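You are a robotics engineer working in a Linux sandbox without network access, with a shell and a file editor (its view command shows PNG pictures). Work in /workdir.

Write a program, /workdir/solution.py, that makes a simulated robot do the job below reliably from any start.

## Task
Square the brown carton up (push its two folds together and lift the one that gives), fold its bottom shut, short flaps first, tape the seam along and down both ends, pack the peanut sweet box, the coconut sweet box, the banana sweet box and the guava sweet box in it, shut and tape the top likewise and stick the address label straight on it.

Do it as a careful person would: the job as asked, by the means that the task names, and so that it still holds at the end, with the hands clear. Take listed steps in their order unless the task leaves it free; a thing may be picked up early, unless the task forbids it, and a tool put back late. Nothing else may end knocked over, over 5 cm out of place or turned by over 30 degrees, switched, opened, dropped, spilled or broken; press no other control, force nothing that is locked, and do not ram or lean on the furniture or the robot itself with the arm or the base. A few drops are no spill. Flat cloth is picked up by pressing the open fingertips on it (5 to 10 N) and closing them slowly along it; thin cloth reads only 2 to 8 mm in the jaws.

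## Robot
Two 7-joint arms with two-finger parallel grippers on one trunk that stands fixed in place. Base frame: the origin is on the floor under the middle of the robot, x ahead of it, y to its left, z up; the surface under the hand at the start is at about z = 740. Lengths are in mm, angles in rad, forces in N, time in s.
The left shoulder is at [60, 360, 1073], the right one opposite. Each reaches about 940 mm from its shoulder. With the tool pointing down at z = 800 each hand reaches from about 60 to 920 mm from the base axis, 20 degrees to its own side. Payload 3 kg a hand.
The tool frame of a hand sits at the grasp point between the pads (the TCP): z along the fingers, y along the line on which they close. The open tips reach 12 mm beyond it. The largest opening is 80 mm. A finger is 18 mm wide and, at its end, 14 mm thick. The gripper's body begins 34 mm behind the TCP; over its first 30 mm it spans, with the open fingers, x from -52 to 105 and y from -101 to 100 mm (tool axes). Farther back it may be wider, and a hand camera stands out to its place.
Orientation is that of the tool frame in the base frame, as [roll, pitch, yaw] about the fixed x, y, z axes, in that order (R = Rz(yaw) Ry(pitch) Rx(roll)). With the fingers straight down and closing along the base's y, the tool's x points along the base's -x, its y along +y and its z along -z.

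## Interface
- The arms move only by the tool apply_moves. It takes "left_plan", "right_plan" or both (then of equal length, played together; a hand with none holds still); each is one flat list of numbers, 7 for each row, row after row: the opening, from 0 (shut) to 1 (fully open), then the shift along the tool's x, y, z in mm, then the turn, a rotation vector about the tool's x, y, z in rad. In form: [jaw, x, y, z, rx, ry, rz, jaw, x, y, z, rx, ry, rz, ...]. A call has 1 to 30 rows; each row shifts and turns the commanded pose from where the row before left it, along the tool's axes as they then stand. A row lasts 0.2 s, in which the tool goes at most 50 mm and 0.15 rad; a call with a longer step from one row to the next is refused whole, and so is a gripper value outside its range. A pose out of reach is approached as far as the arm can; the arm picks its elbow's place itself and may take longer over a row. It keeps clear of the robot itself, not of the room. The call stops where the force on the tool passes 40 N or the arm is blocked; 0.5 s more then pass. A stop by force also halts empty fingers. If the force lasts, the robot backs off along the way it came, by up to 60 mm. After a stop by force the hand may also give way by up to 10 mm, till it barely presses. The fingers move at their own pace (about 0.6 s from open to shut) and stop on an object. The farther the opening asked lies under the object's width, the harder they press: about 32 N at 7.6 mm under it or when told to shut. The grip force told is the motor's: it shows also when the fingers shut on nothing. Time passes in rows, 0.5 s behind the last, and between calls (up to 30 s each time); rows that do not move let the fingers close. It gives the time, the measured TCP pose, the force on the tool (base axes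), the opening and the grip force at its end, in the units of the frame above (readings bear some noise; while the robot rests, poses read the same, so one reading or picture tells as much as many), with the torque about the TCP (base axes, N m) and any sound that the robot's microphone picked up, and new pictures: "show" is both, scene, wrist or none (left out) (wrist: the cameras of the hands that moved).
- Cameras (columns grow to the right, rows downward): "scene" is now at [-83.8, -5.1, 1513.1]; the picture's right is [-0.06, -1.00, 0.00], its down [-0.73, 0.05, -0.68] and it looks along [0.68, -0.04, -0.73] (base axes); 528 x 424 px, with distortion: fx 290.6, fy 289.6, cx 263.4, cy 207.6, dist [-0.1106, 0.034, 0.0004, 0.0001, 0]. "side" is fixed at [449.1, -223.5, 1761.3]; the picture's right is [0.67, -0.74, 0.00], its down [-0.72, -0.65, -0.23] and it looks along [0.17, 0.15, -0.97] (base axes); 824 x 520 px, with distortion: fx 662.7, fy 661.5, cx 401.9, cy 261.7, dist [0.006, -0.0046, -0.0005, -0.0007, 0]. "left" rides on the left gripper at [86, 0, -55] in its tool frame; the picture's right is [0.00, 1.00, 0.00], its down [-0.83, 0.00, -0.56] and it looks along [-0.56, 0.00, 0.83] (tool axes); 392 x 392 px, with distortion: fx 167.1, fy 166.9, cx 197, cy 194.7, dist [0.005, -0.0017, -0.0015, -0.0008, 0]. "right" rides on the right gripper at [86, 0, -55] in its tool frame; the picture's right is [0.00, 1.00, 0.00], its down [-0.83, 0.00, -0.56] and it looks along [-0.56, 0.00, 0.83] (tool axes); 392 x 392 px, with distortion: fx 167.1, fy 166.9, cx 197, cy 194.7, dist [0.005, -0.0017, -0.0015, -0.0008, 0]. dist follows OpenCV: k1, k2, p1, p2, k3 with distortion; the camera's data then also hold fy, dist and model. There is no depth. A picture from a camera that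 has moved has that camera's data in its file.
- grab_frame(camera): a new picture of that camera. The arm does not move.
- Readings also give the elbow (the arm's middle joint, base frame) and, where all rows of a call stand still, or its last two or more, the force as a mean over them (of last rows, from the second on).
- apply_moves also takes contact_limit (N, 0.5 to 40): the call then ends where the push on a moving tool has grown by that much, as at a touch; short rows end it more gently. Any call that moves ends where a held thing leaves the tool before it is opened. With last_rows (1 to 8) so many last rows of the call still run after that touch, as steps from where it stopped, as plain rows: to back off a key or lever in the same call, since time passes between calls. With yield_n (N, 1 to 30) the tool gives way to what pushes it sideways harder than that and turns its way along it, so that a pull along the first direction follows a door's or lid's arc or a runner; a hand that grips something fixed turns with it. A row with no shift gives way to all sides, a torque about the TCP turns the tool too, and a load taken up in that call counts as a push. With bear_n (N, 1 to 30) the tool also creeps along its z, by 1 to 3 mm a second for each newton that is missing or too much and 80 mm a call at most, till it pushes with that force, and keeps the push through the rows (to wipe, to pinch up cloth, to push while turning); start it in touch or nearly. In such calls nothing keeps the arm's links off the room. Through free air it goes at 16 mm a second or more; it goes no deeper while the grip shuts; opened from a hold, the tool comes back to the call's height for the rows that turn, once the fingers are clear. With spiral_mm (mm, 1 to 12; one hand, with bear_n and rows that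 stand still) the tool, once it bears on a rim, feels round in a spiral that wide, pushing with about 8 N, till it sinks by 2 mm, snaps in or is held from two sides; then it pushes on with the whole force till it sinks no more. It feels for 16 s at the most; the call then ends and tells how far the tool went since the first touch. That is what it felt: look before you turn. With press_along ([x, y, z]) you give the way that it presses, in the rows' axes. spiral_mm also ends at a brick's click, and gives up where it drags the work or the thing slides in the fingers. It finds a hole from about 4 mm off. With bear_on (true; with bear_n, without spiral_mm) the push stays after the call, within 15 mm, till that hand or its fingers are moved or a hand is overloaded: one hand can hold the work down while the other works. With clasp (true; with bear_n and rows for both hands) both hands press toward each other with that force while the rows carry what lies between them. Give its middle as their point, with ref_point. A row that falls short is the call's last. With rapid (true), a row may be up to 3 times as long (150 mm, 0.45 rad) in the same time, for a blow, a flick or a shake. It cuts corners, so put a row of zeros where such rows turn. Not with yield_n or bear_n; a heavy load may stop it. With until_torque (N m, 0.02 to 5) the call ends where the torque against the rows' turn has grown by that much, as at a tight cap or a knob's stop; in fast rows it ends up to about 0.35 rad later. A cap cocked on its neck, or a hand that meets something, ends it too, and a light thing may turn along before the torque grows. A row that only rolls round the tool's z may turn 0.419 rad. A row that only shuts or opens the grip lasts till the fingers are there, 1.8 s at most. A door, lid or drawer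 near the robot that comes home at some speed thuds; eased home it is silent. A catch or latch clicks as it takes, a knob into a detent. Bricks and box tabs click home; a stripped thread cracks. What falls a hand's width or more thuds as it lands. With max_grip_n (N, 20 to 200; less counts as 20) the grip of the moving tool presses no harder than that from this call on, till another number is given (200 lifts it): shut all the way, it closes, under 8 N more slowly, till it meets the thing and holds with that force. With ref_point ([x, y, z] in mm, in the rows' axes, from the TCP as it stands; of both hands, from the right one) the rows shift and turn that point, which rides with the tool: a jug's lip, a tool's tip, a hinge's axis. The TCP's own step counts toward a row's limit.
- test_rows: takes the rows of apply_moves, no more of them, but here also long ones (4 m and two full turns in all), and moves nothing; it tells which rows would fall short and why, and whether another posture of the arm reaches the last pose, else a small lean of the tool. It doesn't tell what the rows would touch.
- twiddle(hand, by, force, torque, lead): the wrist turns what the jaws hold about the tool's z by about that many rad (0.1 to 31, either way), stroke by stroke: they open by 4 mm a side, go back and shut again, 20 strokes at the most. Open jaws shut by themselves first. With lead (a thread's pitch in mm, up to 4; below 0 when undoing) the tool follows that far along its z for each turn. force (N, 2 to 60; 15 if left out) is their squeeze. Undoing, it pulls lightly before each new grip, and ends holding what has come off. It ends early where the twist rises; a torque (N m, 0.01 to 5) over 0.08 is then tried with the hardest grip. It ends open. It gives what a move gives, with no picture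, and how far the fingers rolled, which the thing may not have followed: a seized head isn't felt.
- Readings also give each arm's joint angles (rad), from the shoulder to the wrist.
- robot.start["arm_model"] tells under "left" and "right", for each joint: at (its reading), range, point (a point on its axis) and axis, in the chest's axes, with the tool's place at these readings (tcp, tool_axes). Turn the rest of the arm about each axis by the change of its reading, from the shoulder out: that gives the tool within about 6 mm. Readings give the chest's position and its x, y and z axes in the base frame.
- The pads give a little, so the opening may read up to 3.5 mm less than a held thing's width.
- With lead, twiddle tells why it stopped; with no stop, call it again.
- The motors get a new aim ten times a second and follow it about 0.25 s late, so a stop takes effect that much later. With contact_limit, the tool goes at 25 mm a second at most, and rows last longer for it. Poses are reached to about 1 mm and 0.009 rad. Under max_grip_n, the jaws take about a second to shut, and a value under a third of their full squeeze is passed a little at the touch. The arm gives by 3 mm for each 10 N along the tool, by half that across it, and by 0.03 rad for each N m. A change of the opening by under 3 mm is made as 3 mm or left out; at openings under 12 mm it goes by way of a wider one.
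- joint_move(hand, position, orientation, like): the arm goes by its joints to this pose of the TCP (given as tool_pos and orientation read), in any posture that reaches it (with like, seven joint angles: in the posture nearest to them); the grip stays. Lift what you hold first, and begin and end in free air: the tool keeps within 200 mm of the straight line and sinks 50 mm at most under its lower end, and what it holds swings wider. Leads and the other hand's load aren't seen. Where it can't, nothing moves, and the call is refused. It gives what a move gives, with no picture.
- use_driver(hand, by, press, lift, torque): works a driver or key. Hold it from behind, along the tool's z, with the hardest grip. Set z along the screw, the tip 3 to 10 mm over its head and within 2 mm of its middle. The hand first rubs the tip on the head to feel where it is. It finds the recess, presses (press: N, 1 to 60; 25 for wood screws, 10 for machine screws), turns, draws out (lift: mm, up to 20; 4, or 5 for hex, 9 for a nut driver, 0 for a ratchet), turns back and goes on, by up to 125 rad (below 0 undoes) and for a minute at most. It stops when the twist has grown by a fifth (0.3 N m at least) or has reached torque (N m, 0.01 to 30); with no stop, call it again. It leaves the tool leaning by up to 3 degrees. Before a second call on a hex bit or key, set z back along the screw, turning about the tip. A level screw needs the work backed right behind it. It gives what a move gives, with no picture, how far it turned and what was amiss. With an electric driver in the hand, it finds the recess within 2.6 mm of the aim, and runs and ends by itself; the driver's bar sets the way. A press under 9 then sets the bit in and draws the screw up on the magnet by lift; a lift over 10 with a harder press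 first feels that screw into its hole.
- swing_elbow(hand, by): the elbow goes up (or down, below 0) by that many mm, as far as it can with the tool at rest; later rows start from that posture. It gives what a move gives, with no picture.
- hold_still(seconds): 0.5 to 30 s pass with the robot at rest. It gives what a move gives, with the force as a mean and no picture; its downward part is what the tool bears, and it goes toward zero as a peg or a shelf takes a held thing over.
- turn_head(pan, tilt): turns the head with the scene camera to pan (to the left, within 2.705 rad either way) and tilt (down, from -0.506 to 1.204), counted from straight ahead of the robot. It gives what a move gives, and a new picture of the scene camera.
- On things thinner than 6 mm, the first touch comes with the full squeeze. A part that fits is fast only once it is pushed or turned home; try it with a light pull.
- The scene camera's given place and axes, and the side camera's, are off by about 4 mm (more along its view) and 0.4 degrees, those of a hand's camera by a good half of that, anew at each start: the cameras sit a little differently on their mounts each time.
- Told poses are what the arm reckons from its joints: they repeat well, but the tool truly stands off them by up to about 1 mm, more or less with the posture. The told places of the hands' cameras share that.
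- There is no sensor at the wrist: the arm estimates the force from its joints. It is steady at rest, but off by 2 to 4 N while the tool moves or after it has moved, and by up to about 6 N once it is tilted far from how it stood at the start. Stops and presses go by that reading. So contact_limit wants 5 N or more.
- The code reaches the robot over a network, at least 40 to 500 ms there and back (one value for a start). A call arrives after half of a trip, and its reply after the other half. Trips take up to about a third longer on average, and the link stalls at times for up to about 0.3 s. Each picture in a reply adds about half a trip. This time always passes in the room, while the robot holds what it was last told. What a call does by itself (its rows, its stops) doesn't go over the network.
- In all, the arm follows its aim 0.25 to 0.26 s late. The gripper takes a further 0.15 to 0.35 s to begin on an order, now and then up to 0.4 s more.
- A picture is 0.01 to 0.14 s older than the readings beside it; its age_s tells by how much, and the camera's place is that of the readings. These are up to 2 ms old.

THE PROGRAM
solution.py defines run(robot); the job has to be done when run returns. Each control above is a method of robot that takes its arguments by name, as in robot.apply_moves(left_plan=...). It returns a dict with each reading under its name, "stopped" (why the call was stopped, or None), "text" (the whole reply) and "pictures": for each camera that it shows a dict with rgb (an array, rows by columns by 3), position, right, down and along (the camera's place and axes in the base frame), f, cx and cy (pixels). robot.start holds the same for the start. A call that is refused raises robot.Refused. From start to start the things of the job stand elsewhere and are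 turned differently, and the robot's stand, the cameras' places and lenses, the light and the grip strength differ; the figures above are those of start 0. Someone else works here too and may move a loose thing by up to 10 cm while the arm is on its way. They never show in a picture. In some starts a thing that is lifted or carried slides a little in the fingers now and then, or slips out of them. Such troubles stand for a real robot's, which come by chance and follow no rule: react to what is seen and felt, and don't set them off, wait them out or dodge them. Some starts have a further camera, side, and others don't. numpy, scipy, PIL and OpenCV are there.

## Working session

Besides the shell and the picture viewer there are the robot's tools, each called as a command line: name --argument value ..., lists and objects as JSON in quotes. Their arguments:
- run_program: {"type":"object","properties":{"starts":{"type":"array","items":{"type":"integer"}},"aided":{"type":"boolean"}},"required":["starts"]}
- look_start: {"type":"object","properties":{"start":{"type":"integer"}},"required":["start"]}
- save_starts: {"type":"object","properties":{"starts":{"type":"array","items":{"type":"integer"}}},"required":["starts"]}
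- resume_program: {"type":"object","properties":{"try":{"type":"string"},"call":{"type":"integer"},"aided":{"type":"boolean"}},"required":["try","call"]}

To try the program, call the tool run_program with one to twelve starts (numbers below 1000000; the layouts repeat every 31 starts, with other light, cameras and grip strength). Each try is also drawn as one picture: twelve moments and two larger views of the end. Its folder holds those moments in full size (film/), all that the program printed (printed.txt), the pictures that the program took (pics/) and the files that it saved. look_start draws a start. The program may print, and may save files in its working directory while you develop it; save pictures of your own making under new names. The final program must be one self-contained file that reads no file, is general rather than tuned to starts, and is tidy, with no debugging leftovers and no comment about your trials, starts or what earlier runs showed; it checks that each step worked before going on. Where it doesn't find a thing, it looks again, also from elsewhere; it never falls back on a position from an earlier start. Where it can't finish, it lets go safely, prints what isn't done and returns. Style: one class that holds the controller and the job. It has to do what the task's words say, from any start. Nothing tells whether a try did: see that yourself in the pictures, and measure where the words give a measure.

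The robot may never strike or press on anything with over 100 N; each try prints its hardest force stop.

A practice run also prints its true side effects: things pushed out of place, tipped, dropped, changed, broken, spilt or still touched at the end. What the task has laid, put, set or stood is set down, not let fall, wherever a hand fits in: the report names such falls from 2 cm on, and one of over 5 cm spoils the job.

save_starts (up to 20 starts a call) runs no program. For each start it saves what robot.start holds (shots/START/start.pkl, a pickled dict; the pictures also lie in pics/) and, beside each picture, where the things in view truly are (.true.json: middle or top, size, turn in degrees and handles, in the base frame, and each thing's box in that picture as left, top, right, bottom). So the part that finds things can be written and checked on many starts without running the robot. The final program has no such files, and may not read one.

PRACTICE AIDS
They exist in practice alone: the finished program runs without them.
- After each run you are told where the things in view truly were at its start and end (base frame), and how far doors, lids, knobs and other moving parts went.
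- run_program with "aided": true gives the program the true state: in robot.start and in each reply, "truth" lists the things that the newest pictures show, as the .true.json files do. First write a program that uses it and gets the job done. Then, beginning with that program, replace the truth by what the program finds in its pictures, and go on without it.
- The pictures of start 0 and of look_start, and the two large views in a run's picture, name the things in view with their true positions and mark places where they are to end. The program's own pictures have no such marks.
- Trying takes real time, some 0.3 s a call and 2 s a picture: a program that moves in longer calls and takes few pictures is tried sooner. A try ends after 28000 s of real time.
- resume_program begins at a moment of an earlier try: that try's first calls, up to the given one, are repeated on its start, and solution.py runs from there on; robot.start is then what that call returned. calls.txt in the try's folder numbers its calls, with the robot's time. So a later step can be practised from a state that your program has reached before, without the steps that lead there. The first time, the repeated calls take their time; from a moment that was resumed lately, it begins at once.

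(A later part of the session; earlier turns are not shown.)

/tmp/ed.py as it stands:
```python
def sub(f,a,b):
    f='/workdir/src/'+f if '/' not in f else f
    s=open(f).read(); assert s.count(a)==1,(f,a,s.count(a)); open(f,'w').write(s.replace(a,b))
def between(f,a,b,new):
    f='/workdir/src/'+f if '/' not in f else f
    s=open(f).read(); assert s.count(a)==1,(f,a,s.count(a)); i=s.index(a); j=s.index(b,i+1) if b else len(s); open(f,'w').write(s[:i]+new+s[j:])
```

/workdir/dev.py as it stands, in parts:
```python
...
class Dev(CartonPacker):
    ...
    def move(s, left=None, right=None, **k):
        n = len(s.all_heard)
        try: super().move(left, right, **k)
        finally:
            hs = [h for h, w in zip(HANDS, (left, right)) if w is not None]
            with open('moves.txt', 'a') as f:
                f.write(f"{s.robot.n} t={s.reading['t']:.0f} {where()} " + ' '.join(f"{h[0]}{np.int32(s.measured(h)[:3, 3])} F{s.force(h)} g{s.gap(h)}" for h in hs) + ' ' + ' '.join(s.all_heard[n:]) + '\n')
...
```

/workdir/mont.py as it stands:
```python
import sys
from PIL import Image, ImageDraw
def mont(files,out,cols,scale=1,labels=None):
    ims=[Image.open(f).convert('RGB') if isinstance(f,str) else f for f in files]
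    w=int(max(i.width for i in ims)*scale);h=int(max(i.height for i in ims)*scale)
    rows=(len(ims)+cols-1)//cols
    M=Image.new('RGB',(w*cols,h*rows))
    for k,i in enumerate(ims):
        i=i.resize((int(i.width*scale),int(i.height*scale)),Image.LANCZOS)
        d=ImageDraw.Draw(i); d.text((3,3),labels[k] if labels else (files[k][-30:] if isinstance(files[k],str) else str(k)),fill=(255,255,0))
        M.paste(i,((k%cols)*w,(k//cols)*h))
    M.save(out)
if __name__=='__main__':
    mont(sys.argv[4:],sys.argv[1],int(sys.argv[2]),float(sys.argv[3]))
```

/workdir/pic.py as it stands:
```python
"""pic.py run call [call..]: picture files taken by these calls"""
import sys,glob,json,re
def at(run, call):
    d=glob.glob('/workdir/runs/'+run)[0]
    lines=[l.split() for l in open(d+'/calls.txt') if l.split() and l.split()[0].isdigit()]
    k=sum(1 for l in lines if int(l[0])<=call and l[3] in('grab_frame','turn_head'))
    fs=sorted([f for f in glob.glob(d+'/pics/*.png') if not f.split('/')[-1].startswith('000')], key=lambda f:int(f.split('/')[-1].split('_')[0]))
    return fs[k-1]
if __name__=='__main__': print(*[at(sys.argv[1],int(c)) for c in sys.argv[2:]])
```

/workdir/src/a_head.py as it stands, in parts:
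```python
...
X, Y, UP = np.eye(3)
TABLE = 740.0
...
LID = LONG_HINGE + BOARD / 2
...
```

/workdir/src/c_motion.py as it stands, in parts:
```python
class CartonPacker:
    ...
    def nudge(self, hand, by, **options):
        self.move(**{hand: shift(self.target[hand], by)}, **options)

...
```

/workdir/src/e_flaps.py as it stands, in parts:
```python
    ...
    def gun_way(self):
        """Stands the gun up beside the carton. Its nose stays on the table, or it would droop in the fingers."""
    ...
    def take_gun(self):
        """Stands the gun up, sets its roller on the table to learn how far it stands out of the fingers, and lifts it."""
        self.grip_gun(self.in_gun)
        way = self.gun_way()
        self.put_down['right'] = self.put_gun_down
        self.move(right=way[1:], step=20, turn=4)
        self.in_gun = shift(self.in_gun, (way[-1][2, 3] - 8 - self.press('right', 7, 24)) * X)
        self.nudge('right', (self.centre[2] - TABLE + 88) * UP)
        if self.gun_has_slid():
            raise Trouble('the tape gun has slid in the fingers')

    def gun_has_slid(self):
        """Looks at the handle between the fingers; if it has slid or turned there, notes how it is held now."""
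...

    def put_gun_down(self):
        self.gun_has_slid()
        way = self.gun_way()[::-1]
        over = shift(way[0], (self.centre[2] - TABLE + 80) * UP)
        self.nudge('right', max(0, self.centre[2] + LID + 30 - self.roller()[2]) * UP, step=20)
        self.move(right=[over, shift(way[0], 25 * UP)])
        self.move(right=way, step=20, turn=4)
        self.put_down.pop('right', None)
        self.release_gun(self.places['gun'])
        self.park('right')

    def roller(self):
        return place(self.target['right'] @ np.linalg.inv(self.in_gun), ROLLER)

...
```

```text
truly, parts that move: brown carton front bottom flap turns from 90 (shut) to 0 (open) degrees: 0 at the start, -76.2 to 90.3 on the way, 90 at the end; brown carton left bottom flap turns from 90 (shut) to 0 (open) degrees: 0 at the start, 0 to 104.7 on the way, 89.7 at the end; brown carton back bottom flap turns from 90 (shut) to 0 (open) degrees: 0 at the start, -77.7 to 90.3 on the way, 90 at the end; brown carton left wall turns from 90 (shut) to 0 (open) degrees: 2 at the start, 2 to 135 on the way, 89.8 at the end; brown carton back wall turns from 90 (shut) to 0 (open) degrees: 178 at the start, 45 to 178 on the way, 90.2 at the end; brown carton left top flap turns from 90 (shut) to 0 (open) degrees: 0 at the start, 0 to 103.2 on the way, 89.9 at the end; brown carton front top flap turns from 90 (shut) to 0 (open) degrees: 0 at the start, -75.8 to 90.3 on the way, 90.3 at the end; brown carton back top flap turns from 90 (shut) to 0 (open) degrees: 0 at the start, -77 to 90.3 on the way, 90.2 at the end
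[guava #551 put_sweet:1548 stopped in row 10 (left hand): the held thing left the tool] [guava #625 bear:529 stopped in row 1 (left hand): the force on the tool passed its limit at 40 ] [guava #627 bear:529 stopped in row 3 (left hand): the force on the tool passed its limit at 40 ] [guava #629 bear:529 stopped in row 3 (left hand): the force on the tool passed its limit at 40 ] [guava #631 bear:535 stopped in row 3 (left hand): the force on the tool passed its limit at 40 ] [guava #674 bear:529 stopped in row 1 (left hand): the force on the tool passed its limit at 40 ] [guava #716 take_sweet:1499 stopped in row 6 (left hand): the held thing left the tool] DONE

start 206: the program ran to its end; ended at 1173 s after 911 calls; force stops 0; side effects: peanut sweet box was let fall 2 cm into its place; coconut sweet box was let fall 2 cm into its place; picture: runs/111_start206/film.png
truly, at the start (base frame, mm): brown carton middle [701.0, -321.0, 742.0], turned -98.0 degrees; peanut sweet box middle [642.0, -98.0, 759.0], turned -86.0 degrees; brown carton inside top [657.0, -314.0, 818.0], turned -98.0 degrees; coconut sweet box middle [558.0, 207.0, 757.0], turned 64.0 degrees; banana sweet box middle [528.0, -104.0, 755.0], turned -70.0 degrees; guava sweet box middle [612.0, 55.0, 758.0], turned 163.0 degrees; address label middle [788.0, -42.0, 815.0], turned -85.0 degrees; brown carton back bottom flap middle [592.0, -456.0, 751.0], turned to 0.0 degrees (shut 90.0, open 0.0); brown carton front bottom flap middle [613.0, -308.0, 742.0], turned to 0.0 degrees (shut 90.0, open 0.0); brown carton left bottom flap middle [621.0, -278.0, 748.0], turned to 0.0 degrees (shut 90.0, open 0.0); brown carton right bottom flap middle [591.0, -486.0, 744.0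], turned to -0.0 degrees (shut 90.0, open 0.0); label feeder middle [821.0, -39.0, 777.0], turned -85.0 degrees; brown carton back wall middle [679.0, -469.0, 751.0], turned to 178.0 degrees (shut 90.0, open 0.0); brown carton left wall middle [705.0, -291.0, 748.0], turned to 2.0 degrees (shut 90.0, open 0.0)
truly, at the end (base frame, mm): brown carton middle [555.0, -126.0, 792.0], turned 0.0 degrees; peanut sweet box middle [612.0, -206.0, 766.0], turned 178.0 degrees; brown carton inside top [555.0, -202.0, 748.0], turned 0.0 degrees; banana sweet box middle [609.0, -199.0, 800.0], turned 1.0 degrees; guava sweet box middle [505.0, -202.0, 799.0], turned 0.0 degrees; address label middle [542.0, -164.0, 845.0], turned -89.0 degrees; brown carton back top flap middle [556.0, -241.0, 843.0], turned to 90.2 degrees (shut 90.0, open 0.0); brown carton back wall middle [556.0, -279.0, 792.0], turned to 90.3 degrees (shut 90.0, open 0.0); brown carton left top flap middle [486.0, -203.0, 839.0], turned to 89.9 degrees (shut 90.0, open 0.0); brown carton left wall middle [448.0, -203.0, 792.0], turned to 89.7 degrees (shut 90.0, open 0.0); red tape gun middle [669.0, -674.0, 769.0], turned 12.0 degrees; brown carton right top flap middle [624.0, -202.0, 839.0], turned to 89.9 degrees (shut 90.0, open 0.0); brown carton front top flap middle [555.0, -164.0, 843.0], turned to 90.3 degrees (shut 90.0, open 0.0); brown carton back bottom flap middle [556.0, -241.0, 742.0], turned to 90.0 degrees (shut 90.0, open 0.0); brown carton left bottom flap middle [486.0, -203.0, 745.0], turned to 89.7 degrees (shut 90.0, open 0.0)
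truly, parts that move: brown carton back bottom flap turns from 90 (shut) to 0 (open) degrees: 0 at the start, -77.9 to 90.3 on the way, 90 at the end; brown carton front bottom flap turns from 90 (shut) to 0 (open) degrees: 0 at the start, -76 to 90.3 on the way, 90 at the end; brown carton left bottom flap turns from 90 (shut) to 0 (open) degrees: 0 at the start, 0 to 105.1 on the way, 89.7 at the end; brown carton right bottom flap turns from 90 (shut) to 0 (open) degrees: -0 at the start, -0 to 103.8 on the way, 89.7 at the end; brown carton back wall turns from 90 (shut) to 0 (open) degrees: 178 at the start, 45 to 178 on the way, 90.3 at the end; brown carton left wall turns from 90 (shut) to 0 (open) degrees: 2 at the start, 2 to 135 on the way, 89.7 at the end; brown carton back top flap turns from 90 (shut) to 0 (open) degrees: 0 at the start, -78.3 to 90.3 on the way, 90.2 at the end; brown carton right wall turns from 90 (shut) to 0 (open) degrees: 2 at the start, 2 to 135 on the way, 89.7 at the end
[tape #309 run_tape:1363 stopped in row 5 (right hand): the held thing left the tool] DONE

start 207: the program ran to its end; ended at 1191 s after 842 calls; force stops 0; side effects: coconut sweet box was let fall 3 cm into its place; picture: runs/111_start207/film.png
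truly, at the start (base frame, mm): brown carton middle [563.0, -313.0, 742.0], turned -25.0 degrees; peanut sweet box middle [594.0, -37.0, 759.0], turned 121.0 degrees; brown carton inside top [544.0, -354.0, 818.0], turned -25.0 degrees; coconut sweet box middle [498.0, 162.0, 757.0], turned -109.0 degrees; banana sweet box middle [452.0, -155.0, 755.0], turned -73.0 degrees; guava sweet box middle [656.0, 189.0, 758.0], turned 141.0 degrees; address label middle [770.0, 45.0, 815.0], turned -61.0 degrees; brown carton left bottom flap middle [500.0, -377.0, 748.0], turned to 0.0 degrees (shut 90.0, open 0.0); brown carton front bottom flap middle [525.0, -394.0, 742.0], turned to 0.0 degrees (shut 90.0, open 0.0); brown carton left wall middle [536.0, -300.0, 748.0], turned to 2.0 degrees (shut 90.0, open 0.0); brown carton back bottom flap middle [661.0, -457.0, 751.0], turned to 0.0 degrees (shut 90.0, open 0.0); red tape gun middle [624.0, -630.0, 769.0], turned 18.0 degrees; brown carton back wall middle [699.0, -377.0, 751.0], turned to 178.0 degrees (shut 90.0, open 0.0); brown carton left top flap middle [572.0, -223.0, 748.0], turned to 0.0 degrees (shut 90.0, open 0.0); brown carton front top flap middle [601.0, -233.0, 742.0], turned to 0.0 degrees (shut 90.0, open 0.0); brown carton back top flap middle [737.0, -297.0, 751.0], turned to 0.0 degrees (shut 90.0, open 0.0)
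truly, at the end (base frame, mm): brown carton middle [534.0, -142.0, 792.0], turned 0.0 degrees; peanut sweet box middle [596.0, -221.0, 766.0], turned 179.0 degrees; brown carton inside top [534.0, -219.0, 748.0], turned 0.0 degrees; coconut sweet box middle [485.0, -219.0, 764.0], turned -177.0 degrees; banana sweet box middle [590.0, -218.0, 800.0], turned -1.0 degrees; guava sweet box middle [486.0, -218.0, 799.0], turned 0.0 degrees; address label middle [522.0, -178.0, 845.0], turned -90.0 degrees; brown carton back top flap middle [534.0, -257.0, 843.0], turned to 90.3 degrees (shut 90.0, open 0.0); brown carton back wall middle [534.0, -296.0, 792.0], turned to 90.1 degrees (shut 90.0, open 0.0); brown carton left top flap middle [466.0, -219.0, 839.0], turned to 89.9 degrees (shut 90.0, open 0.0); red tape gun middle [625.0, -635.0, 769.0], turned 18.0 degrees; brown carton left wall middle [427.0, -219.0, 792.0], turned to 89.9 degrees (shut 90.0, open 0.0); brown carton right top flap middle [603.0, -219.0, 839.0], turned to 90.0 degrees (shut 90.0, open 0.0); brown carton front top flap middle [534.0, -180.0, 843.0], turned to 90.3 degrees (shut 90.0, open 0.0); brown carton back bottom flap middle [534.0, -257.0, 742.0], turned to 90.0 degrees (shut 90.0, open 0.0); brown carton left bottom flap middle [466.0, -219.0, 745.0], turned to 89.7 degrees (shut 90.0, open 0.0)
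truly, parts that move: brown carton left bottom flap turns from 90 (shut) to 0 (open) degrees: 0 at the start, 0 to 103.2 on the way, 89.7 at the end; brown carton front bottom flap turns from 90 (shut) to 0 (open) degrees: 0 at the start, -75.9 to 90.3 on the way, 90 at the end; brown carton left wall turns from 90 (shut) to 0 (open) degrees: 2 at the start, 2 to 135 on the way, 89.9 at the end; brown carton back bottom flap turns from 90 (shut) to 0 (open) degrees: 0 at the start, -77 to 90.3 on the way, 90 at the end; brown carton back wall turns from 90 (shut) to 0 (open) degrees: 178 at the start, 45 to 178 on the way, 90.1 at the end; brown carton left top flap turns from 90 (shut) to 0 (open) degrees: 0 at the start, 0 to 103.8 on the way, 89.9 at the end; brown carton front top flap turns from 90 (shut) to 0 (open) degrees: 0 at the start, -75.1 to 90.3 on the way, 90.3 at the end; brown carton back top flap turns from 90 (shut) to 0 (open) degrees: 0 at the start, -76.8 to 90.3 on the way, 90.3 at the end
[guava #545 put_sweet:1548 stopped in row 14 (left hand): the held thing left the tool] DONE

start 208: the program ran to its end; ended at 1023 s after 778 calls; force stops 0; side effects: peanut sweet box was let fall 2 cm into its place; coconut sweet box was let fall 3 cm into its place; picture: runs/111_start208/film.png
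truly, at the start (base frame, mm): brown carton middle [556.0, -105.0, 742.0], turned -90.0 degrees; peanut sweet box middle [448.0, 73.0, 759.0], turned -55.0 degrees; brown carton inside top [512.0, -105.0, 818.0], turned -90.0 degrees; coconut sweet box middle [478.0, 246.0, 757.0], turned -126.0 degrees; banana sweet box middle [556.0, 143.0, 755.0], turned -169.0 degrees; guava sweet box middle [770.0, 1.0, 758.0], turned 15.0 degrees; address label middle [713.0, 110.0, 815.0], turned -90.0 degrees; brown carton back wall middle [555.0, -255.0, 751.0], turned to 178.0 degrees (shut 90.0, open 0.0); brown carton back top flap middle [644.0, -256.0, 751.0], turned to 0.0 degrees (shut 90.0, open 0.0); brown carton back bottom flap middle [466.0, -255.0, 751.0], turned to 0.0 degrees (shut 90.0, open 0.0); brown carton left wall middle [556.0, -75.0, 748.0], turned to 2.0 degrees (shut 90.0, open 0.0); label feeder middle [746.0, 110.0, 777.0], turned -90.0 degrees; brown carton front top flap middle [645.0, -106.0, 742.0], turned to 0.0 degrees (shut 90.0, open 0.0); brown carton front bottom flap middle [467.0, -105.0, 742.0], turned to 0.0 degrees (shut 90.0, open 0.0); brown carton left top flap middle [641.0, -76.0, 748.0], turned to 0.0 degrees (shut 90.0, open 0.0); brown carton left bottom flap middle [472.0, -75.0, 748.0], turned to 0.0 degrees (shut 90.0, open 0.0)
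truly, at the end (base frame, mm): brown carton middle [566.0, -114.0, 792.0], turned -2.0 degrees; peanut sweet box middle [625.0, -194.0, 766.0], turned -2.0 degrees; brown carton inside top [564.0, -191.0, 748.0], turned -2.0 degrees; coconut sweet box middle [513.0, -192.0, 764.0], turned 180.0 degrees; banana sweet box middle [617.0, -191.0, 800.0], turned 178.0 degrees; guava sweet box middle [514.0, -188.0, 799.0], turned 177.0 degrees; address label middle [551.0, -152.0, 845.0], turned -91.0 degrees; red tape gun middle [618.0, -568.0, 769.0], turned 10.0 degrees; brown carton back top flap middle [563.0, -230.0, 843.0], turned to 90.3 degrees (shut 90.0, open 0.0); brown carton back wall middle [562.0, -268.0, 792.0], turned to 90.2 degrees (shut 90.0, open 0.0); brown carton left top flap middle [495.0, -189.0, 839.0], turned to 90.0 degrees (shut 90.0, open 0.0); brown carton left wall middle [457.0, -188.0, 792.0], turned to 89.8 degrees (shut 90.0, open 0.0); brown carton right top flap middle [633.0, -193.0, 839.0], turned to 90.0 degrees (shut 90.0, open 0.0); brown carton front top flap middle [565.0, -152.0, 843.0], turned to 90.3 degrees (shut 90.0, open 0.0)
truly, parts that move: brown carton back wall turns from 90 (shut) to 0 (open) degrees: 178 at the start, 45 to 178 on the way, 90.2 at the end; brown carton back top flap turns from 90 (shut) to 0 (open) degrees: 0 at the start, -76.2 to 90.3 on the way, 90.3 at the end; brown carton back bottom flap turns from 90 (shut) to 0 (open) degrees: 0 at the start, -77.1 to 90.3 on the way, 90 at the end; brown carton left wall turns from 90 (shut) to 0 (open) degrees: 2 at the start, 2 to 135 on the way, 89.8 at the end; brown carton front top flap turns from 90 (shut) to 0 (open) degrees: 0 at the start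, -75.6 to 90.3 on the way, 90.3 at the end; brown carton front bottom flap turns from 90 (shut) to 0 (open) degrees: 0 at the start, -76.4 to 90.3 on the way, 90 at the end; brown carton left top flap turns from 90 (shut) to 0 (open) degrees: 0 at the start, 0 to 103.2 on the way, 90 at the end; brown carton left bottom flap turns from 90 (shut) to 0 (open) degrees: 0 at the start, 0 to 105.7 on the way, 89.7 at the end
DONE

start 209: the program ran to its end; ended at 1071 s after 780 calls; force stops 0; side effects: coconut sweet box was let fall 3 cm into its place; picture: runs/111_start209/film.png
truly, at the start (base frame, mm): brown carton middle [719.0, -199.0, 742.0], turned -73.0 degrees; peanut sweet box middle [564.0, -46.0, 759.0], turned -106.0 degrees; brown carton inside top [676.0, -212.0, 818.0], turned -73.0 degrees; coconut sweet box middle [621.0, 314.0, 757.0], turned 111.0 degrees; banana sweet box middle [640.0, 90.0, 755.0], turned -68.0 degrees; guava sweet box middle [780.0, 295.0, 758.0], turned 87.0 degrees; address label middle [832.0, 93.0, 815.0], turned -69.0 degrees; brown carton left bottom flap middle [629.0, -196.0, 748.0], turned to 0.0 degrees (shut 90.0, open 0.0); brown carton front bottom flap middle [634.0, -225.0, 742.0], turned to 0.0 degrees (shut 90.0, open 0.0); brown carton back bottom flap middle [678.0, -369.0, 751.0], turned to 0.0 degrees (shut 90.0, open 0.0); brown carton left wall middle [710.0, -170.0, 748.0], turned to 2.0 degrees (shut 90.0, open 0.0); label feeder middle [863.0, 104.0, 777.0], turned -69.0 degrees; brown carton back wall middle [763.0, -342.0, 751.0], turned to 178.0 degrees (shut 90.0, open 0.0); brown carton left top flap middle [791.0, -145.0, 748.0], turned to 0.0 degrees (shut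 90.0, open 0.0); brown carton front top flap middle [804.0, -173.0, 742.0], turned to 0.0 degrees (shut 90.0, open 0.0)
truly, at the end (base frame, mm): brown carton middle [612.0, -70.0, 792.0], turned -1.0 degrees; peanut sweet box middle [665.0, -153.0, 766.0], turned -3.0 degrees; brown carton inside top [611.0, -147.0, 748.0], turned -1.0 degrees; coconut sweet box middle [561.0, -153.0, 764.0], turned -2.0 degrees; banana sweet box middle [665.0, -147.0, 800.0], turned -1.0 degrees; guava sweet box middle [561.0, -146.0, 799.0], turned -1.0 degrees; address label middle [596.0, -108.0, 845.0], turned -90.0 degrees; brown carton back wall middle [610.0, -224.0, 792.0], turned to 90.2 degrees (shut 90.0, open 0.0); brown carton back top flap middle [610.0, -186.0, 843.0], turned to 90.3 degrees (shut 90.0, open 0.0); brown carton left top flap middle [542.0, -145.0, 839.0], turned to 89.9 degrees (shut 90.0, open 0.0)
truly, parts that move: brown carton left bottom flap turns from 90 (shut) to 0 (open) degrees: 0 at the start, 0 to 103.2 on the way, 89.7 at the end; brown carton front bottom flap turns from 90 (shut) to 0 (open) degrees: 0 at the start, -74.4 to 90.3 on the way, 90 at the end; brown carton back bottom flap turns from 90 (shut) to 0 (open) degrees: 0 at the start, -76.8 to 90.3 on the way, 90 at the end; brown carton left wall turns from 90 (shut) to 0 (open) degrees: 2 at the start, 2 to 135 on the way, 89.8 at the end; brown carton back wall turns from 90 (shut) to 0 (open) degrees: 178 at the start, 45 to 178 on the way, 90.2 at the end; brown carton left top flap turns from 90 (shut) to 0 (open) degrees: 0 at the start, 0 to 103.2 on the way, 89.9 at the end; brown carton front top flap turns from 90 (shut) to 0 (open) degrees: 0 at the start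, -75 to 90.3 on the way, 90.3 at the end; brown carton back top flap turns from 90 (shut) to 0 (open) degrees: 0 at the start, -76.3 to 90.3 on the way, 90.3 at the end
DONE

start 216: the program ran to its end; ended at 1062 s after 840 calls; force stops 0; side effects: none; picture: runs/111_start216/film.png
truly, at the start (base frame, mm): brown carton middle [544.0, -276.0, 742.0], turned -59.0 degrees; peanut sweet box middle [582.0, -19.0, 759.0], turned 9.0 degrees; brown carton inside top [506.0, -299.0, 818.0], turned -59.0 degrees; coconut sweet box middle [535.0, 253.0, 757.0], turned 151.0 degrees; banana sweet box middle [570.0, 78.0, 755.0], turned 63.0 degrees; guava sweet box middle [674.0, 186.0, 758.0], turned 50.0 degrees; address label middle [696.0, 29.0, 815.0], turned -122.0 degrees; brown carton left bottom flap middle [456.0, -294.0, 748.0], turned to 0.0 degrees (shut 90.0, open 0.0); brown carton front bottom flap middle [469.0, -322.0, 742.0], turned to 0.0 degrees (shut 90.0, open 0.0); brown carton left wall middle [529.0, -250.0, 748.0], turned to 2.0 degrees (shut 90.0, open 0.0); brown carton back bottom flap middle [547.0, -450.0, 751.0], turned to 0.0 degrees (shut 90.0, open 0.0); brown carton back wall middle [623.0, -404.0, 751.0], turned to 178.0 degrees (shut 90.0, open 0.0); brown carton left top flap middle [601.0, -206.0, 748.0], turned to 0.0 degrees (shut 90.0, open 0.0); brown carton front top flap middle [620.0, -229.0, 742.0], turned to 0.0 degrees (shut 90.0, open 0.0); brown carton back top flap middle [698.0, -357.0, 751.0], turned to 0.0 degrees (shut 90.0, open 0.0); label feeder middle [725.0, 12.0, 777.0], turned -122.0 degrees
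truly, at the end (base frame, mm): brown carton middle [550.0, -125.0, 792.0], turned -1.0 degrees; peanut sweet box middle [608.0, -203.0, 766.0], turned 179.0 degrees; brown carton inside top [549.0, -202.0, 748.0], turned -1.0 degrees; coconut sweet box middle [498.0, -206.0, 764.0], turned 0.0 degrees; banana sweet box middle [605.0, -201.0, 800.0], turned -1.0 degrees; guava sweet box middle [498.0, -201.0, 799.0], turned 0.0 degrees; address label middle [536.0, -163.0, 845.0], turned -90.0 degrees; red tape gun middle [606.0, -632.0, 769.0], turned 7.0 degrees; brown carton back top flap middle [548.0, -241.0, 843.0], turned to 90.3 degrees (shut 90.0, open 0.0); brown carton back wall middle [548.0, -279.0, 792.0], turned to 90.1 degrees (shut 90.0, open 0.0); brown carton left top flap middle [480.0, -201.0, 839.0], turned to 90.0 degrees (shut 90.0, open 0.0); brown carton left wall middle [442.0, -200.0, 792.0], turned to 89.9 degrees (shut 90.0, open 0.0); brown carton right top flap middle [617.0, -203.0, 839.0], turned to 90.0 degrees (shut 90.0, open 0.0); brown carton front top flap middle [549.0, -163.0, 843.0], turned to 90.3 degrees (shut 90.0, open 0.0); brown carton back bottom flap middle [548.0, -241.0, 742.0], turned to 90.0 degrees (shut 90.0, open 0.0)
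truly, parts that move: brown carton left bottom flap turns from 90 (shut) to 0 (open) degrees: 0 at the start, 0 to 103.3 on the way, 89.7 at the end; brown carton front bottom flap turns from 90 (shut) to 0 (open) degrees: 0 at the start, -76.8 to 90.3 on the way, 90 at the end; brown carton left wall turns from 90 (shut) to 0 (open) degrees: 2 at the start, 2 to 135 on the way, 89.9 at the end; brown carton back bottom flap turns from 90 (shut) to 0 (open) degrees: 0 at the start, -76.4 to 90.3 on the way, 90 at the end; brown carton back wall turns from 90 (shut) to 0 (open) degrees: 178 at the start, 45 to 178 on the way, 90.1 at the end; brown carton left top flap turns from 90 (shut) to 0 (open) degrees: 0 at the start, 0 to 103.3 on the way, 90 at the end; brown carton front top flap turns from 90 (shut) to 0 (open) degrees: 0 at the start, -76.5 to 90.3 on the way, 90.3 at the end; brown carton back top flap turns from 90 (shut) to 0 (open) degrees: 0 at the start, -76.8 to 90.3 on the way, 90.3 at the end
[square_up #86 take_sweet:1491 out of reach: left hand would fall short: row 13, 14, 15, 16, 17 (row 13: j] DONE

start 217: the program ran to its end; ended at 1088 s after 837 calls; force stops 0; side effects: none; picture: runs/111_start217/film.png
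truly, at the start (base frame, mm): brown carton middle [637.0, -204.0, 742.0], turned -86.0 degrees; peanut sweet box middle [723.0, 244.0, 759.0], turned -174.0 degrees; brown carton inside top [592.0, -207.0, 818.0], turned -86.0 degrees; coconut sweet box middle [566.0, 120.0, 757.0], turned 22.0 degrees; banana sweet box middle [637.0, -10.0, 755.0], turned 176.0 degrees; guava sweet box middle [772.0, -51.0, 758.0], turned 178.0 degrees; address label middle [759.0, 62.0, 815.0], turned -97.0 degrees; brown carton back wall middle [647.0, -353.0, 751.0], turned to 178.0 degrees (shut 90.0, open 0.0); brown carton back bottom flap middle [559.0, -360.0, 751.0], turned to 0.0 degrees (shut 90.0, open 0.0); brown carton back top flap middle [736.0, -347.0, 751.0], turned to 0.0 degrees (shut 90.0, open 0.0); brown carton front bottom flap middle [548.0, -210.0, 742.0], turned to 0.0 degrees (shut 90.0, open 0.0); brown carton left wall middle [635.0, -174.0, 748.0], turned to 2.0 degrees (shut 90.0, open 0.0); brown carton left bottom flap middle [550.0, -180.0, 748.0], turned to 0.0 degrees (shut 90.0, open 0.0); brown carton front top flap middle [725.0, -197.0, 742.0], turned to 0.0 degrees (shut 90.0, open 0.0); brown carton left top flap middle [719.0, -168.0, 748.0], turned to 0.0 degrees (shut 90.0, open 0.0); label feeder middle [792.0, 58.0, 777.0], turned -97.0 degrees
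truly, at the end (base frame, mm): brown carton middle [565.0, -115.0, 792.0], turned -1.0 degrees; peanut sweet box middle [623.0, -201.0, 766.0], turned -2.0 degrees; brown carton inside top [565.0, -191.0, 748.0], turned -1.0 degrees; coconut sweet box middle [514.0, -199.0, 764.0], turned 180.0 degrees; banana sweet box middle [619.0, -194.0, 800.0], turned -180.0 degrees; guava sweet box middle [516.0, -194.0, 799.0], turned 0.0 degrees; address label middle [551.0, -154.0, 845.0], turned -89.0 degrees; brown carton back top flap middle [564.0, -230.0, 843.0], turned to 90.3 degrees (shut 90.0, open 0.0); brown carton back wall middle [564.0, -268.0, 792.0], turned to 90.1 degrees (shut 90.0, open 0.0); brown carton left top flap middle [496.0, -191.0, 839.0], turned to 90.0 degrees (shut 90.0, open 0.0); brown carton left wall middle [458.0, -190.0, 792.0], turned to 89.9 degrees (shut 90.0, open 0.0); brown carton right top flap middle [633.0, -192.0, 839.0], turned to 90.0 degrees (shut 90.0, open 0.0); brown carton front top flap middle [565.0, -153.0, 843.0], turned to 90.3 degrees (shut 90.0, open 0.0)
truly, parts that move: brown carton back wall turns from 90 (shut) to 0 (open) degrees: 178 at the start, 45 to 178 on the way, 90.1 at the end; brown carton back bottom flap turns from 90 (shut) to 0 (open) degrees: 0 at the start, -76.3 to 90.3 on the way, 90 at the end; brown carton back top flap turns from 90 (shut) to 0 (open) degrees: 0 at the start, -76.1 to 90.3 on the way, 90.3 at the end; brown carton front bottom flap turns from 90 (shut) to 0 (open) degrees: 0 at the start, -74.7 to 90.3 on the way, 90 at the end; brown carton left wall turns from 90 (shut) to 0 (open) degrees: 2 at the start, 2 to 135 on the way, 89.9 at the end; brown carton left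 bottom flap turns from 90 (shut) to 0 (open) degrees: 0 at the start, 0 to 104.1 on the way, 89.7 at the end; brown carton front top flap turns from 90 (shut) to 0 (open) degrees: 0 at the start, -75.7 to 90.3 on the way, 90.3 at the end; brown carton left top flap turns from 90 (shut) to 0 (open) degrees: 0 at the start, 0 to 103.8 on the way, 90 at the end
DONE
```

```bash
cd /workdir; sed -n '/TROUBLE 341/,$p' runs/111_start201/out.txt | cut -c1-170 | head -60; awk '$1>=325 && $1<=345' runs/111_start201/moves.txt | cut -c1-150
```

```text
TROUBLE 341 run_tape:1363<run_tape:1815 stopped in row 13 (right hand): the held thing left the tool
    left [ 488.7 -213.   934.7] [0.944, 0.6, 0.01, 1.592, -0.192, 0.852, 1.082]
    right [ 684.5 -219.2 1058.6] [-0.518, 0.682, 0.471, 1.756, 1.438, 1.695, 0.656]
  #364 fit_carton:818<fit_carton:1795 card [ 542.4 -213.2    0.7   56.3   56.3   93.    86.6] 0.92
  #367 fit_on_edge:716<recognise:705 gun [ 440.2 -803.5   60. ] 0.00
  #367 fit_on_edge:716<recognise:705 gun [ 409. -862.    0.] 0.00
  #367 see gun False 0.00 [ 740.4 -637.5] -13.7 
  #371 fit_on_edge:716<recognise:705 gun [763.6  66.8   6.2] -0.76
  #371 fit_on_edge:716<recognise:705 gun [674.3  63.9 186.1] -0.58
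  #371 see gun False -0.58 [ 740.4 -637.5] -13.7 
  #373 fit_on_edge:716<recognise:705 gun [728.3  59.1   2.6] -0.75
  #373 fit_on_edge:716<recognise:705 gun [676.3  64.  184.7] -0.55
  #373 see gun False -0.55 [ 740.4 -637.5] -13.7 
  #375 fit_on_edge:716<recognise:705 gun [724.8  61.9   5.3] -0.74
  #375 fit_on_edge:716<recognise:705 gun [678.6  67.  188.7] -0.53
  #375 see gun False -0.53 [ 740.4 -637.5] -13.7 
  #381 fit_on_edge:716<recognise:705 gun [ 740.4 -637.5  -13.7] 0.00
  #381 fit_on_edge:716<recognise:705 gun [ 740.4 -637.5  -13.7] 0.00
  #381 see gun False 0.00 [ 740.4 -637.5] -13.7 
  #387 fit_on_edge:716<recognise:705 gun [ 740.4 -637.5  -13.7] 0.00
  #387 fit_on_edge:716<recognise:705 gun [ 740.4 -637.5  -13.7] 0.00
  #387 see gun False 0.00 [ 740.4 -637.5] -13.7 
  #393 fit_on_edge:716<recognise:705 gun [ 740.4 -637.5  -13.7] 0.00
  #393 fit_on_edge:716<recognise:705 gun [ 740.4 -637.5  -13.7] 0.00
  #393 see gun False 0.00 [ 740.4 -637.5] -13.7 
  #399 fit_on_edge:716<recognise:705 gun [593.  145.2 127.1] -0.60
  #399 fit_on_edge:716<recognise:705 gun [601.2 145.3 120.1] -0.56
  #399 see gun False -0.56 [ 740.4 -637.5] -13.7 
  #405 fit_on_edge:716<recognise:705 gun [ 991.2 -102.3   44.5] 0.83
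  #405 fit_on_edge:716<recognise:705 gun [ 934.  -158.1  214.3] 0.83
  #405 see gun False 0.83 [ 740.4 -637.5] -13.7 
  #411 fit_on_edge:716<recognise:705 gun [993.4 -99.8  42.9] 0.91
  #411 fit_on_edge:716<recognise:705 gun [ 931.9 -157.7  218. ] 0.89
  #411 see gun False 0.89 [ 740.4 -637.5] -13.7 
  #417 fit_on_edge:716<recognise:705 gun [587.2 -40.6 210. ] -0.01
  #417 fit_on_edge:716<recognise:705 gun [576.  -37.4 210.7] -0.00
  #417 see gun False -0.00 [ 740.4 -637.5] -13.7 
  #423 fit_on_edge:716<recognise:705 gun [ 589.9 -146.5  267.9] 0.36
  #423 fit_on_edge:716<recognise:705 gun [ 568.6 -169.7  295.4] 0.43
  #423 see gun False 0.43 [ 740.4 -637.5] -13.7 
TROUBLE 423 search:764<find:776 not found: gun
    left [ 429.6  340.2 1059.9] [0.01, -0.541, 0.042, 2.63, 0.023, 1.052, 0.037]
    right [ 430.1 -519.6 1059.1] [-0.201, -0.435, -0.197, 2.539, -0.091, 1.033, -0.337]
  #445 fit_carton:818<fit_carton:1795 card [ 542.1 -212.4    0.4   57.1   56.3   88.7   87.5] 0.92
  #448 fit_on_edge:716<recognise:705 gun [ 440.2 -803.5   60. ] 0.00
  #448 fit_on_edge:716<recognise:705 gun [ 409. -862.    0.] 0.00
  #448 see gun False 0.00 [ 740.4 -637.5] -13.7 
  #452 fit_on_edge:716<recognise:705 gun [764.2  68.6   5.1] -0.73
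  #452 fit_on_edge:716<recognise:705 gun [673.7  62.1 185.9] -0.55
  #452 see gun False -0.55 [ 740.4 -637.5] -13.7 
  #454 fit_on_edge:716<recognise:705 gun [761.4  68.    5.4] -0.70
  #454 fit_on_edge:716<recognise:705 gun [672.2  59.7 184.4] -0.54
  #454 see gun False -0.54 [ 740.4 -637.5] -13.7 
  #456 fit_on_edge:716<recognise:705 gun [729.5  69.2   6.9] -0.73
  #456 fit_on_edge:716<recognise:705 gun [674.6  62.2 187.2] -0.53
  #456 see gun False -0.53 [ 740.4 -637.5] -13.7 
  #462 fit_on_edge:716<recognise:705 gun [ 740.4 -637.5  -13.7] 0.00
  #462 fit_on_edge:716<recognise:705 gun [ 740.4 -637.5  -13.7] 0.00
  #462 see gun False 0.00 [ 740.4 -637.5] -13.7 
  #468 fit_on_edge:716<recognise:705 gun [ 740.4 -637.5  -13.7] 0.00
326 t=448 take_gun:1308<take_gun:1812 r[ 632 -477  942] F[-0.3 -2.7 -4.6] g22.0 
328 t=449 bear:529<press:548 r[ 632 -477  939] F[-1.1 -2.2 -4.1] g22.0 
330 t=450 bear:529<press:548 r[ 632 -477  937] F[-1.4 -1.6 -4.1] g22.0 
332 t=452 bear:529<press:548 r[ 632 -477  936] F[-0.5 -1.2 -3.1] g22.0 
334 t=452 bear:529<press:548 r[ 632 -477  935] F[ 0.  -1.3 -0.6] g22.0 
336 t=454 bear:529<press:548 r[ 632 -477  935] F[ 0.4 -1.3  3.1] g22.0 
338 t=455 take_gun:1310<take_gun:1812 r[ 632 -477 1148] F[-0.6 -1.9 -3.9] g22.0 
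341 t=460 run_tape:1363<run_tape:1815 r[ 684 -219 1058] F[-0.5 -1.4 -0.1] g0.0 thud
343 t=462 retreat:577<persist:1692 l[ 488 -213  937] F[-1.1 -1.3  5.2] g40.3 
345 t=463 <lambda>:573<retreat:577 l[ 482 -212  971] F[ 0.  -1.2 -0.1] g40.7 
```

```bash
cd /workdir; grep -A3 "TROUBLE 784" runs/111_start202/out.txt | cut -c1-600; awk '$1>=755 && $1<=786' runs/111_start202/moves.txt | cut -c1-150; grep -A2 "TROUBLE 86" runs/111_start216/out.txt | cut -c1-400
```

```text
TROUBLE 784 take_label:1617<lay_label:1626 out of reach: left hand would fall short: row 4, 6, 8 (row 4: the arm is stretched; short by 6.0 mm and 0.0 rad; no clear posture reaches the last pose from here)
    left [ 755.3 -138.7  843.1] [0.812, 1.489, -0.168, 0.421, -0.862, 1.101, 0.096]
    right [ 430.6 -519.7 1060.6] [-0.508, -0.428, 0.096, 2.538, 0.042, 1.031, -0.443]
  #807 fit_carton:818<fit_carton:1795 card [ 567.9 -342.9    0.6  116.6  115.2  117.1   89.3] 0.91
756 t=1114 bear:529<press:548 r[ 568 -187  861] F[-0.6 -0.1  1. ] g80.1 
758 t=1116 bear:529<press:548 r[ 568 -187  858] F[ 0.3  0.  -0.1] g80.1 
760 t=1117 bear:529<press:548 r[ 568 -187  857] F[-0.9 -0.3  3.9] g80.1 
762 t=1118 bear:529<press:548 r[ 568 -187  857] F[-3.4 -1.   9.6] g80.1 
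764 t=1120 bear:529<press:548 r[ 568 -187  857] F[-4.3 -1.4 12.1] g80.1 
766 t=1125 bear:529<drag:915 r[ 568 -344  857] F[-0.4  5.7 10.3] g79.9 
768 t=1126 drag:916<drag_carton:924 r[ 567 -347  931] F[ 0.4 -0.4 -0.3] g80.1 
771 t=1129 park:563<carton_views:808 r[ 430 -519 1060] F[ 0.2  1.  -0.3] g80.1 
773 t=1133 carton_views:809<carton_views:1756 r[ 496 -542 1141] F[-1.4  0.  -1. ] g80.1 
777 t=1137 park:563<label_pinch:1608 r[ 430 -520 1060] F[-0.1  0.2  1.3] g80.1 
779 t=1141 look_at:741<find:771 l[ 739  -51 1075] F[-0.7 -0.4  2.1] g80.1 
782 t=1146 take_label:1615<lay_label:1626 l[ 755 -138  843] F[1.6 0.8 2.2] g47.1 
784 t=1146 take_label:1617<lay_label:1626 l[ 755 -138  843] F[1.6 0.8 2.2] g47.1 
786 t=1149 retreat:577<persist:1692 l[ 755 -138  843] F[1.4 0.8 2.2] g62.9 
TROUBLE 86 take_sweet:1491<set_aside:1525 out of reach: left hand would fall short: row 13, 14, 15, 16, 17 (row 13: joint 1, 7 at its end (1 is at the shoulder); short by 3.0 mm and 0.122 rad; another posture of the arm reaches the last pose)
    left [ 569.2   85.3 1031.9] [2.363, -0.654, -1.67, 1.965, -0.703, 1.203, 0.471]
    right [ 430.3 -519.6 1060.1] [-0.131, -0.445, -0.26, 2.543, -0.129, 1.03, -0.297]
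```

```bash
cd /workdir; grep -E "see gun True|topple" runs/111_start201/out.txt | cut -c1-150 | head; python3 mont.py v/m.png 3 1.3 $(python3 pic.py 111_start201 371 411 423)
```

```text
  #9 see gun True 0.73 [ 755.8 -640.5] -14.3 
  #12 see gun True 0.91 [ 767.5 -648. ] -13.6 
  #274 see gun True 0.93 [ 766.9 -647.6] -13.7 
  #277 see gun True 0.92 [ 765.9 -647.1] -13.5 
  #295 see gun True 0.94 [ 740.4 -637.5] -13.7 
  #487 see gun True 0.85 [ 933.7 -157.3] -145.5 
  #494 see gun True 0.57 [ 957.4 -199. ] 169.2 
  #497 see gun True 0.76 [ 914.4 -176.3] -149.7 
TROUBLE 503 topple_gun:1249<bring_gun:1269 there is no room to lay the tape gun down
  #528 see gun True 0.58 [ 916.6 -176.3] -151.3 
```

View /workdir/v/m.png

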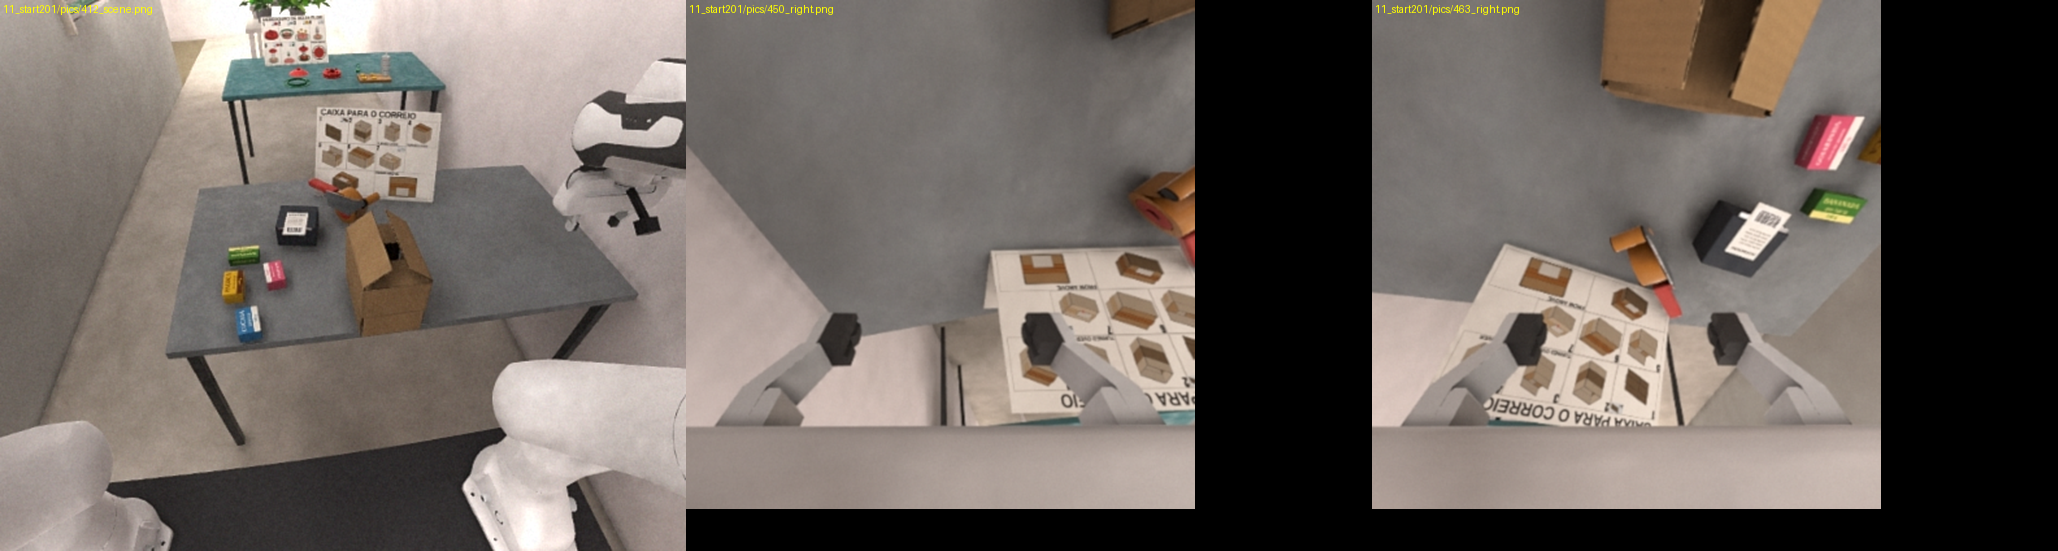

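```bash
cd /workdir; python3 - <<'E'
exec(open('/tmp/ed.py').read())
# low carry
sub('e_flaps.py',"        self.nudge('right', (self.centre[2] - TABLE + 88) * UP)\n","        self.nudge('right', 48 * UP)\n")
between('e_flaps.py',"    def put_gun_down(self):","        self.move(right=way, step=20, turn=4)\n        self.put_down.pop('right', None)",'''    def put_gun_down(self):
        self.gun_has_slid()
        way = self.gun_way()[::-1]
        beside = self.centre + (LID + 30) * UP - 145 * Y
        if self.roller(self.target['right'])[1] > beside[1]:
            self.nudge('right', max(0, beside - self.roller(self.target['right']), key=lambda by: 0) * UP, step=20)
''')
E
grep -n "put_gun_down(self)" -A14 src/e_flaps.py; cat /tmp/ed.py
```

```text
235:    def put_gun_down(self):
236-        self.gun_has_slid()
237-        way = self.gun_way()[::-1]
238-        beside = self.centre + (LID + 30) * UP - 145 * Y
239-        if self.roller(self.target['right'])[1] > beside[1]:
240-            self.nudge('right', max(0, beside - self.roller(self.target['right']), key=lambda by: 0) * UP, step=20)
241-        self.move(right=way, step=20, turn=4)
242-        self.put_down.pop('right', None)
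243-        self.release_gun(self.places['gun'])
244-        self.park('right')
245-
246-    def roller(self):
247-        return place(self.target['right'] @ np.linalg.inv(self.in_gun), ROLLER)
248-
249-    def run_tape(self):
def sub(f,a,b):
    f='/workdir/src/'+f if '/' not in f else f
    s=open(f).read(); assert s.count(a)==1,(f,a,s.count(a)); open(f,'w').write(s.replace(a,b))
def between(f,a,b,new):
    f='/workdir/src/'+f if '/' not in f else f
    s=open(f).read(); assert s.count(a)==1,(f,a,s.count(a)); i=s.index(a); j=s.index(b,i+1) if b else len(s); open(f,'w').write(s[:i]+new+s[j:])
```

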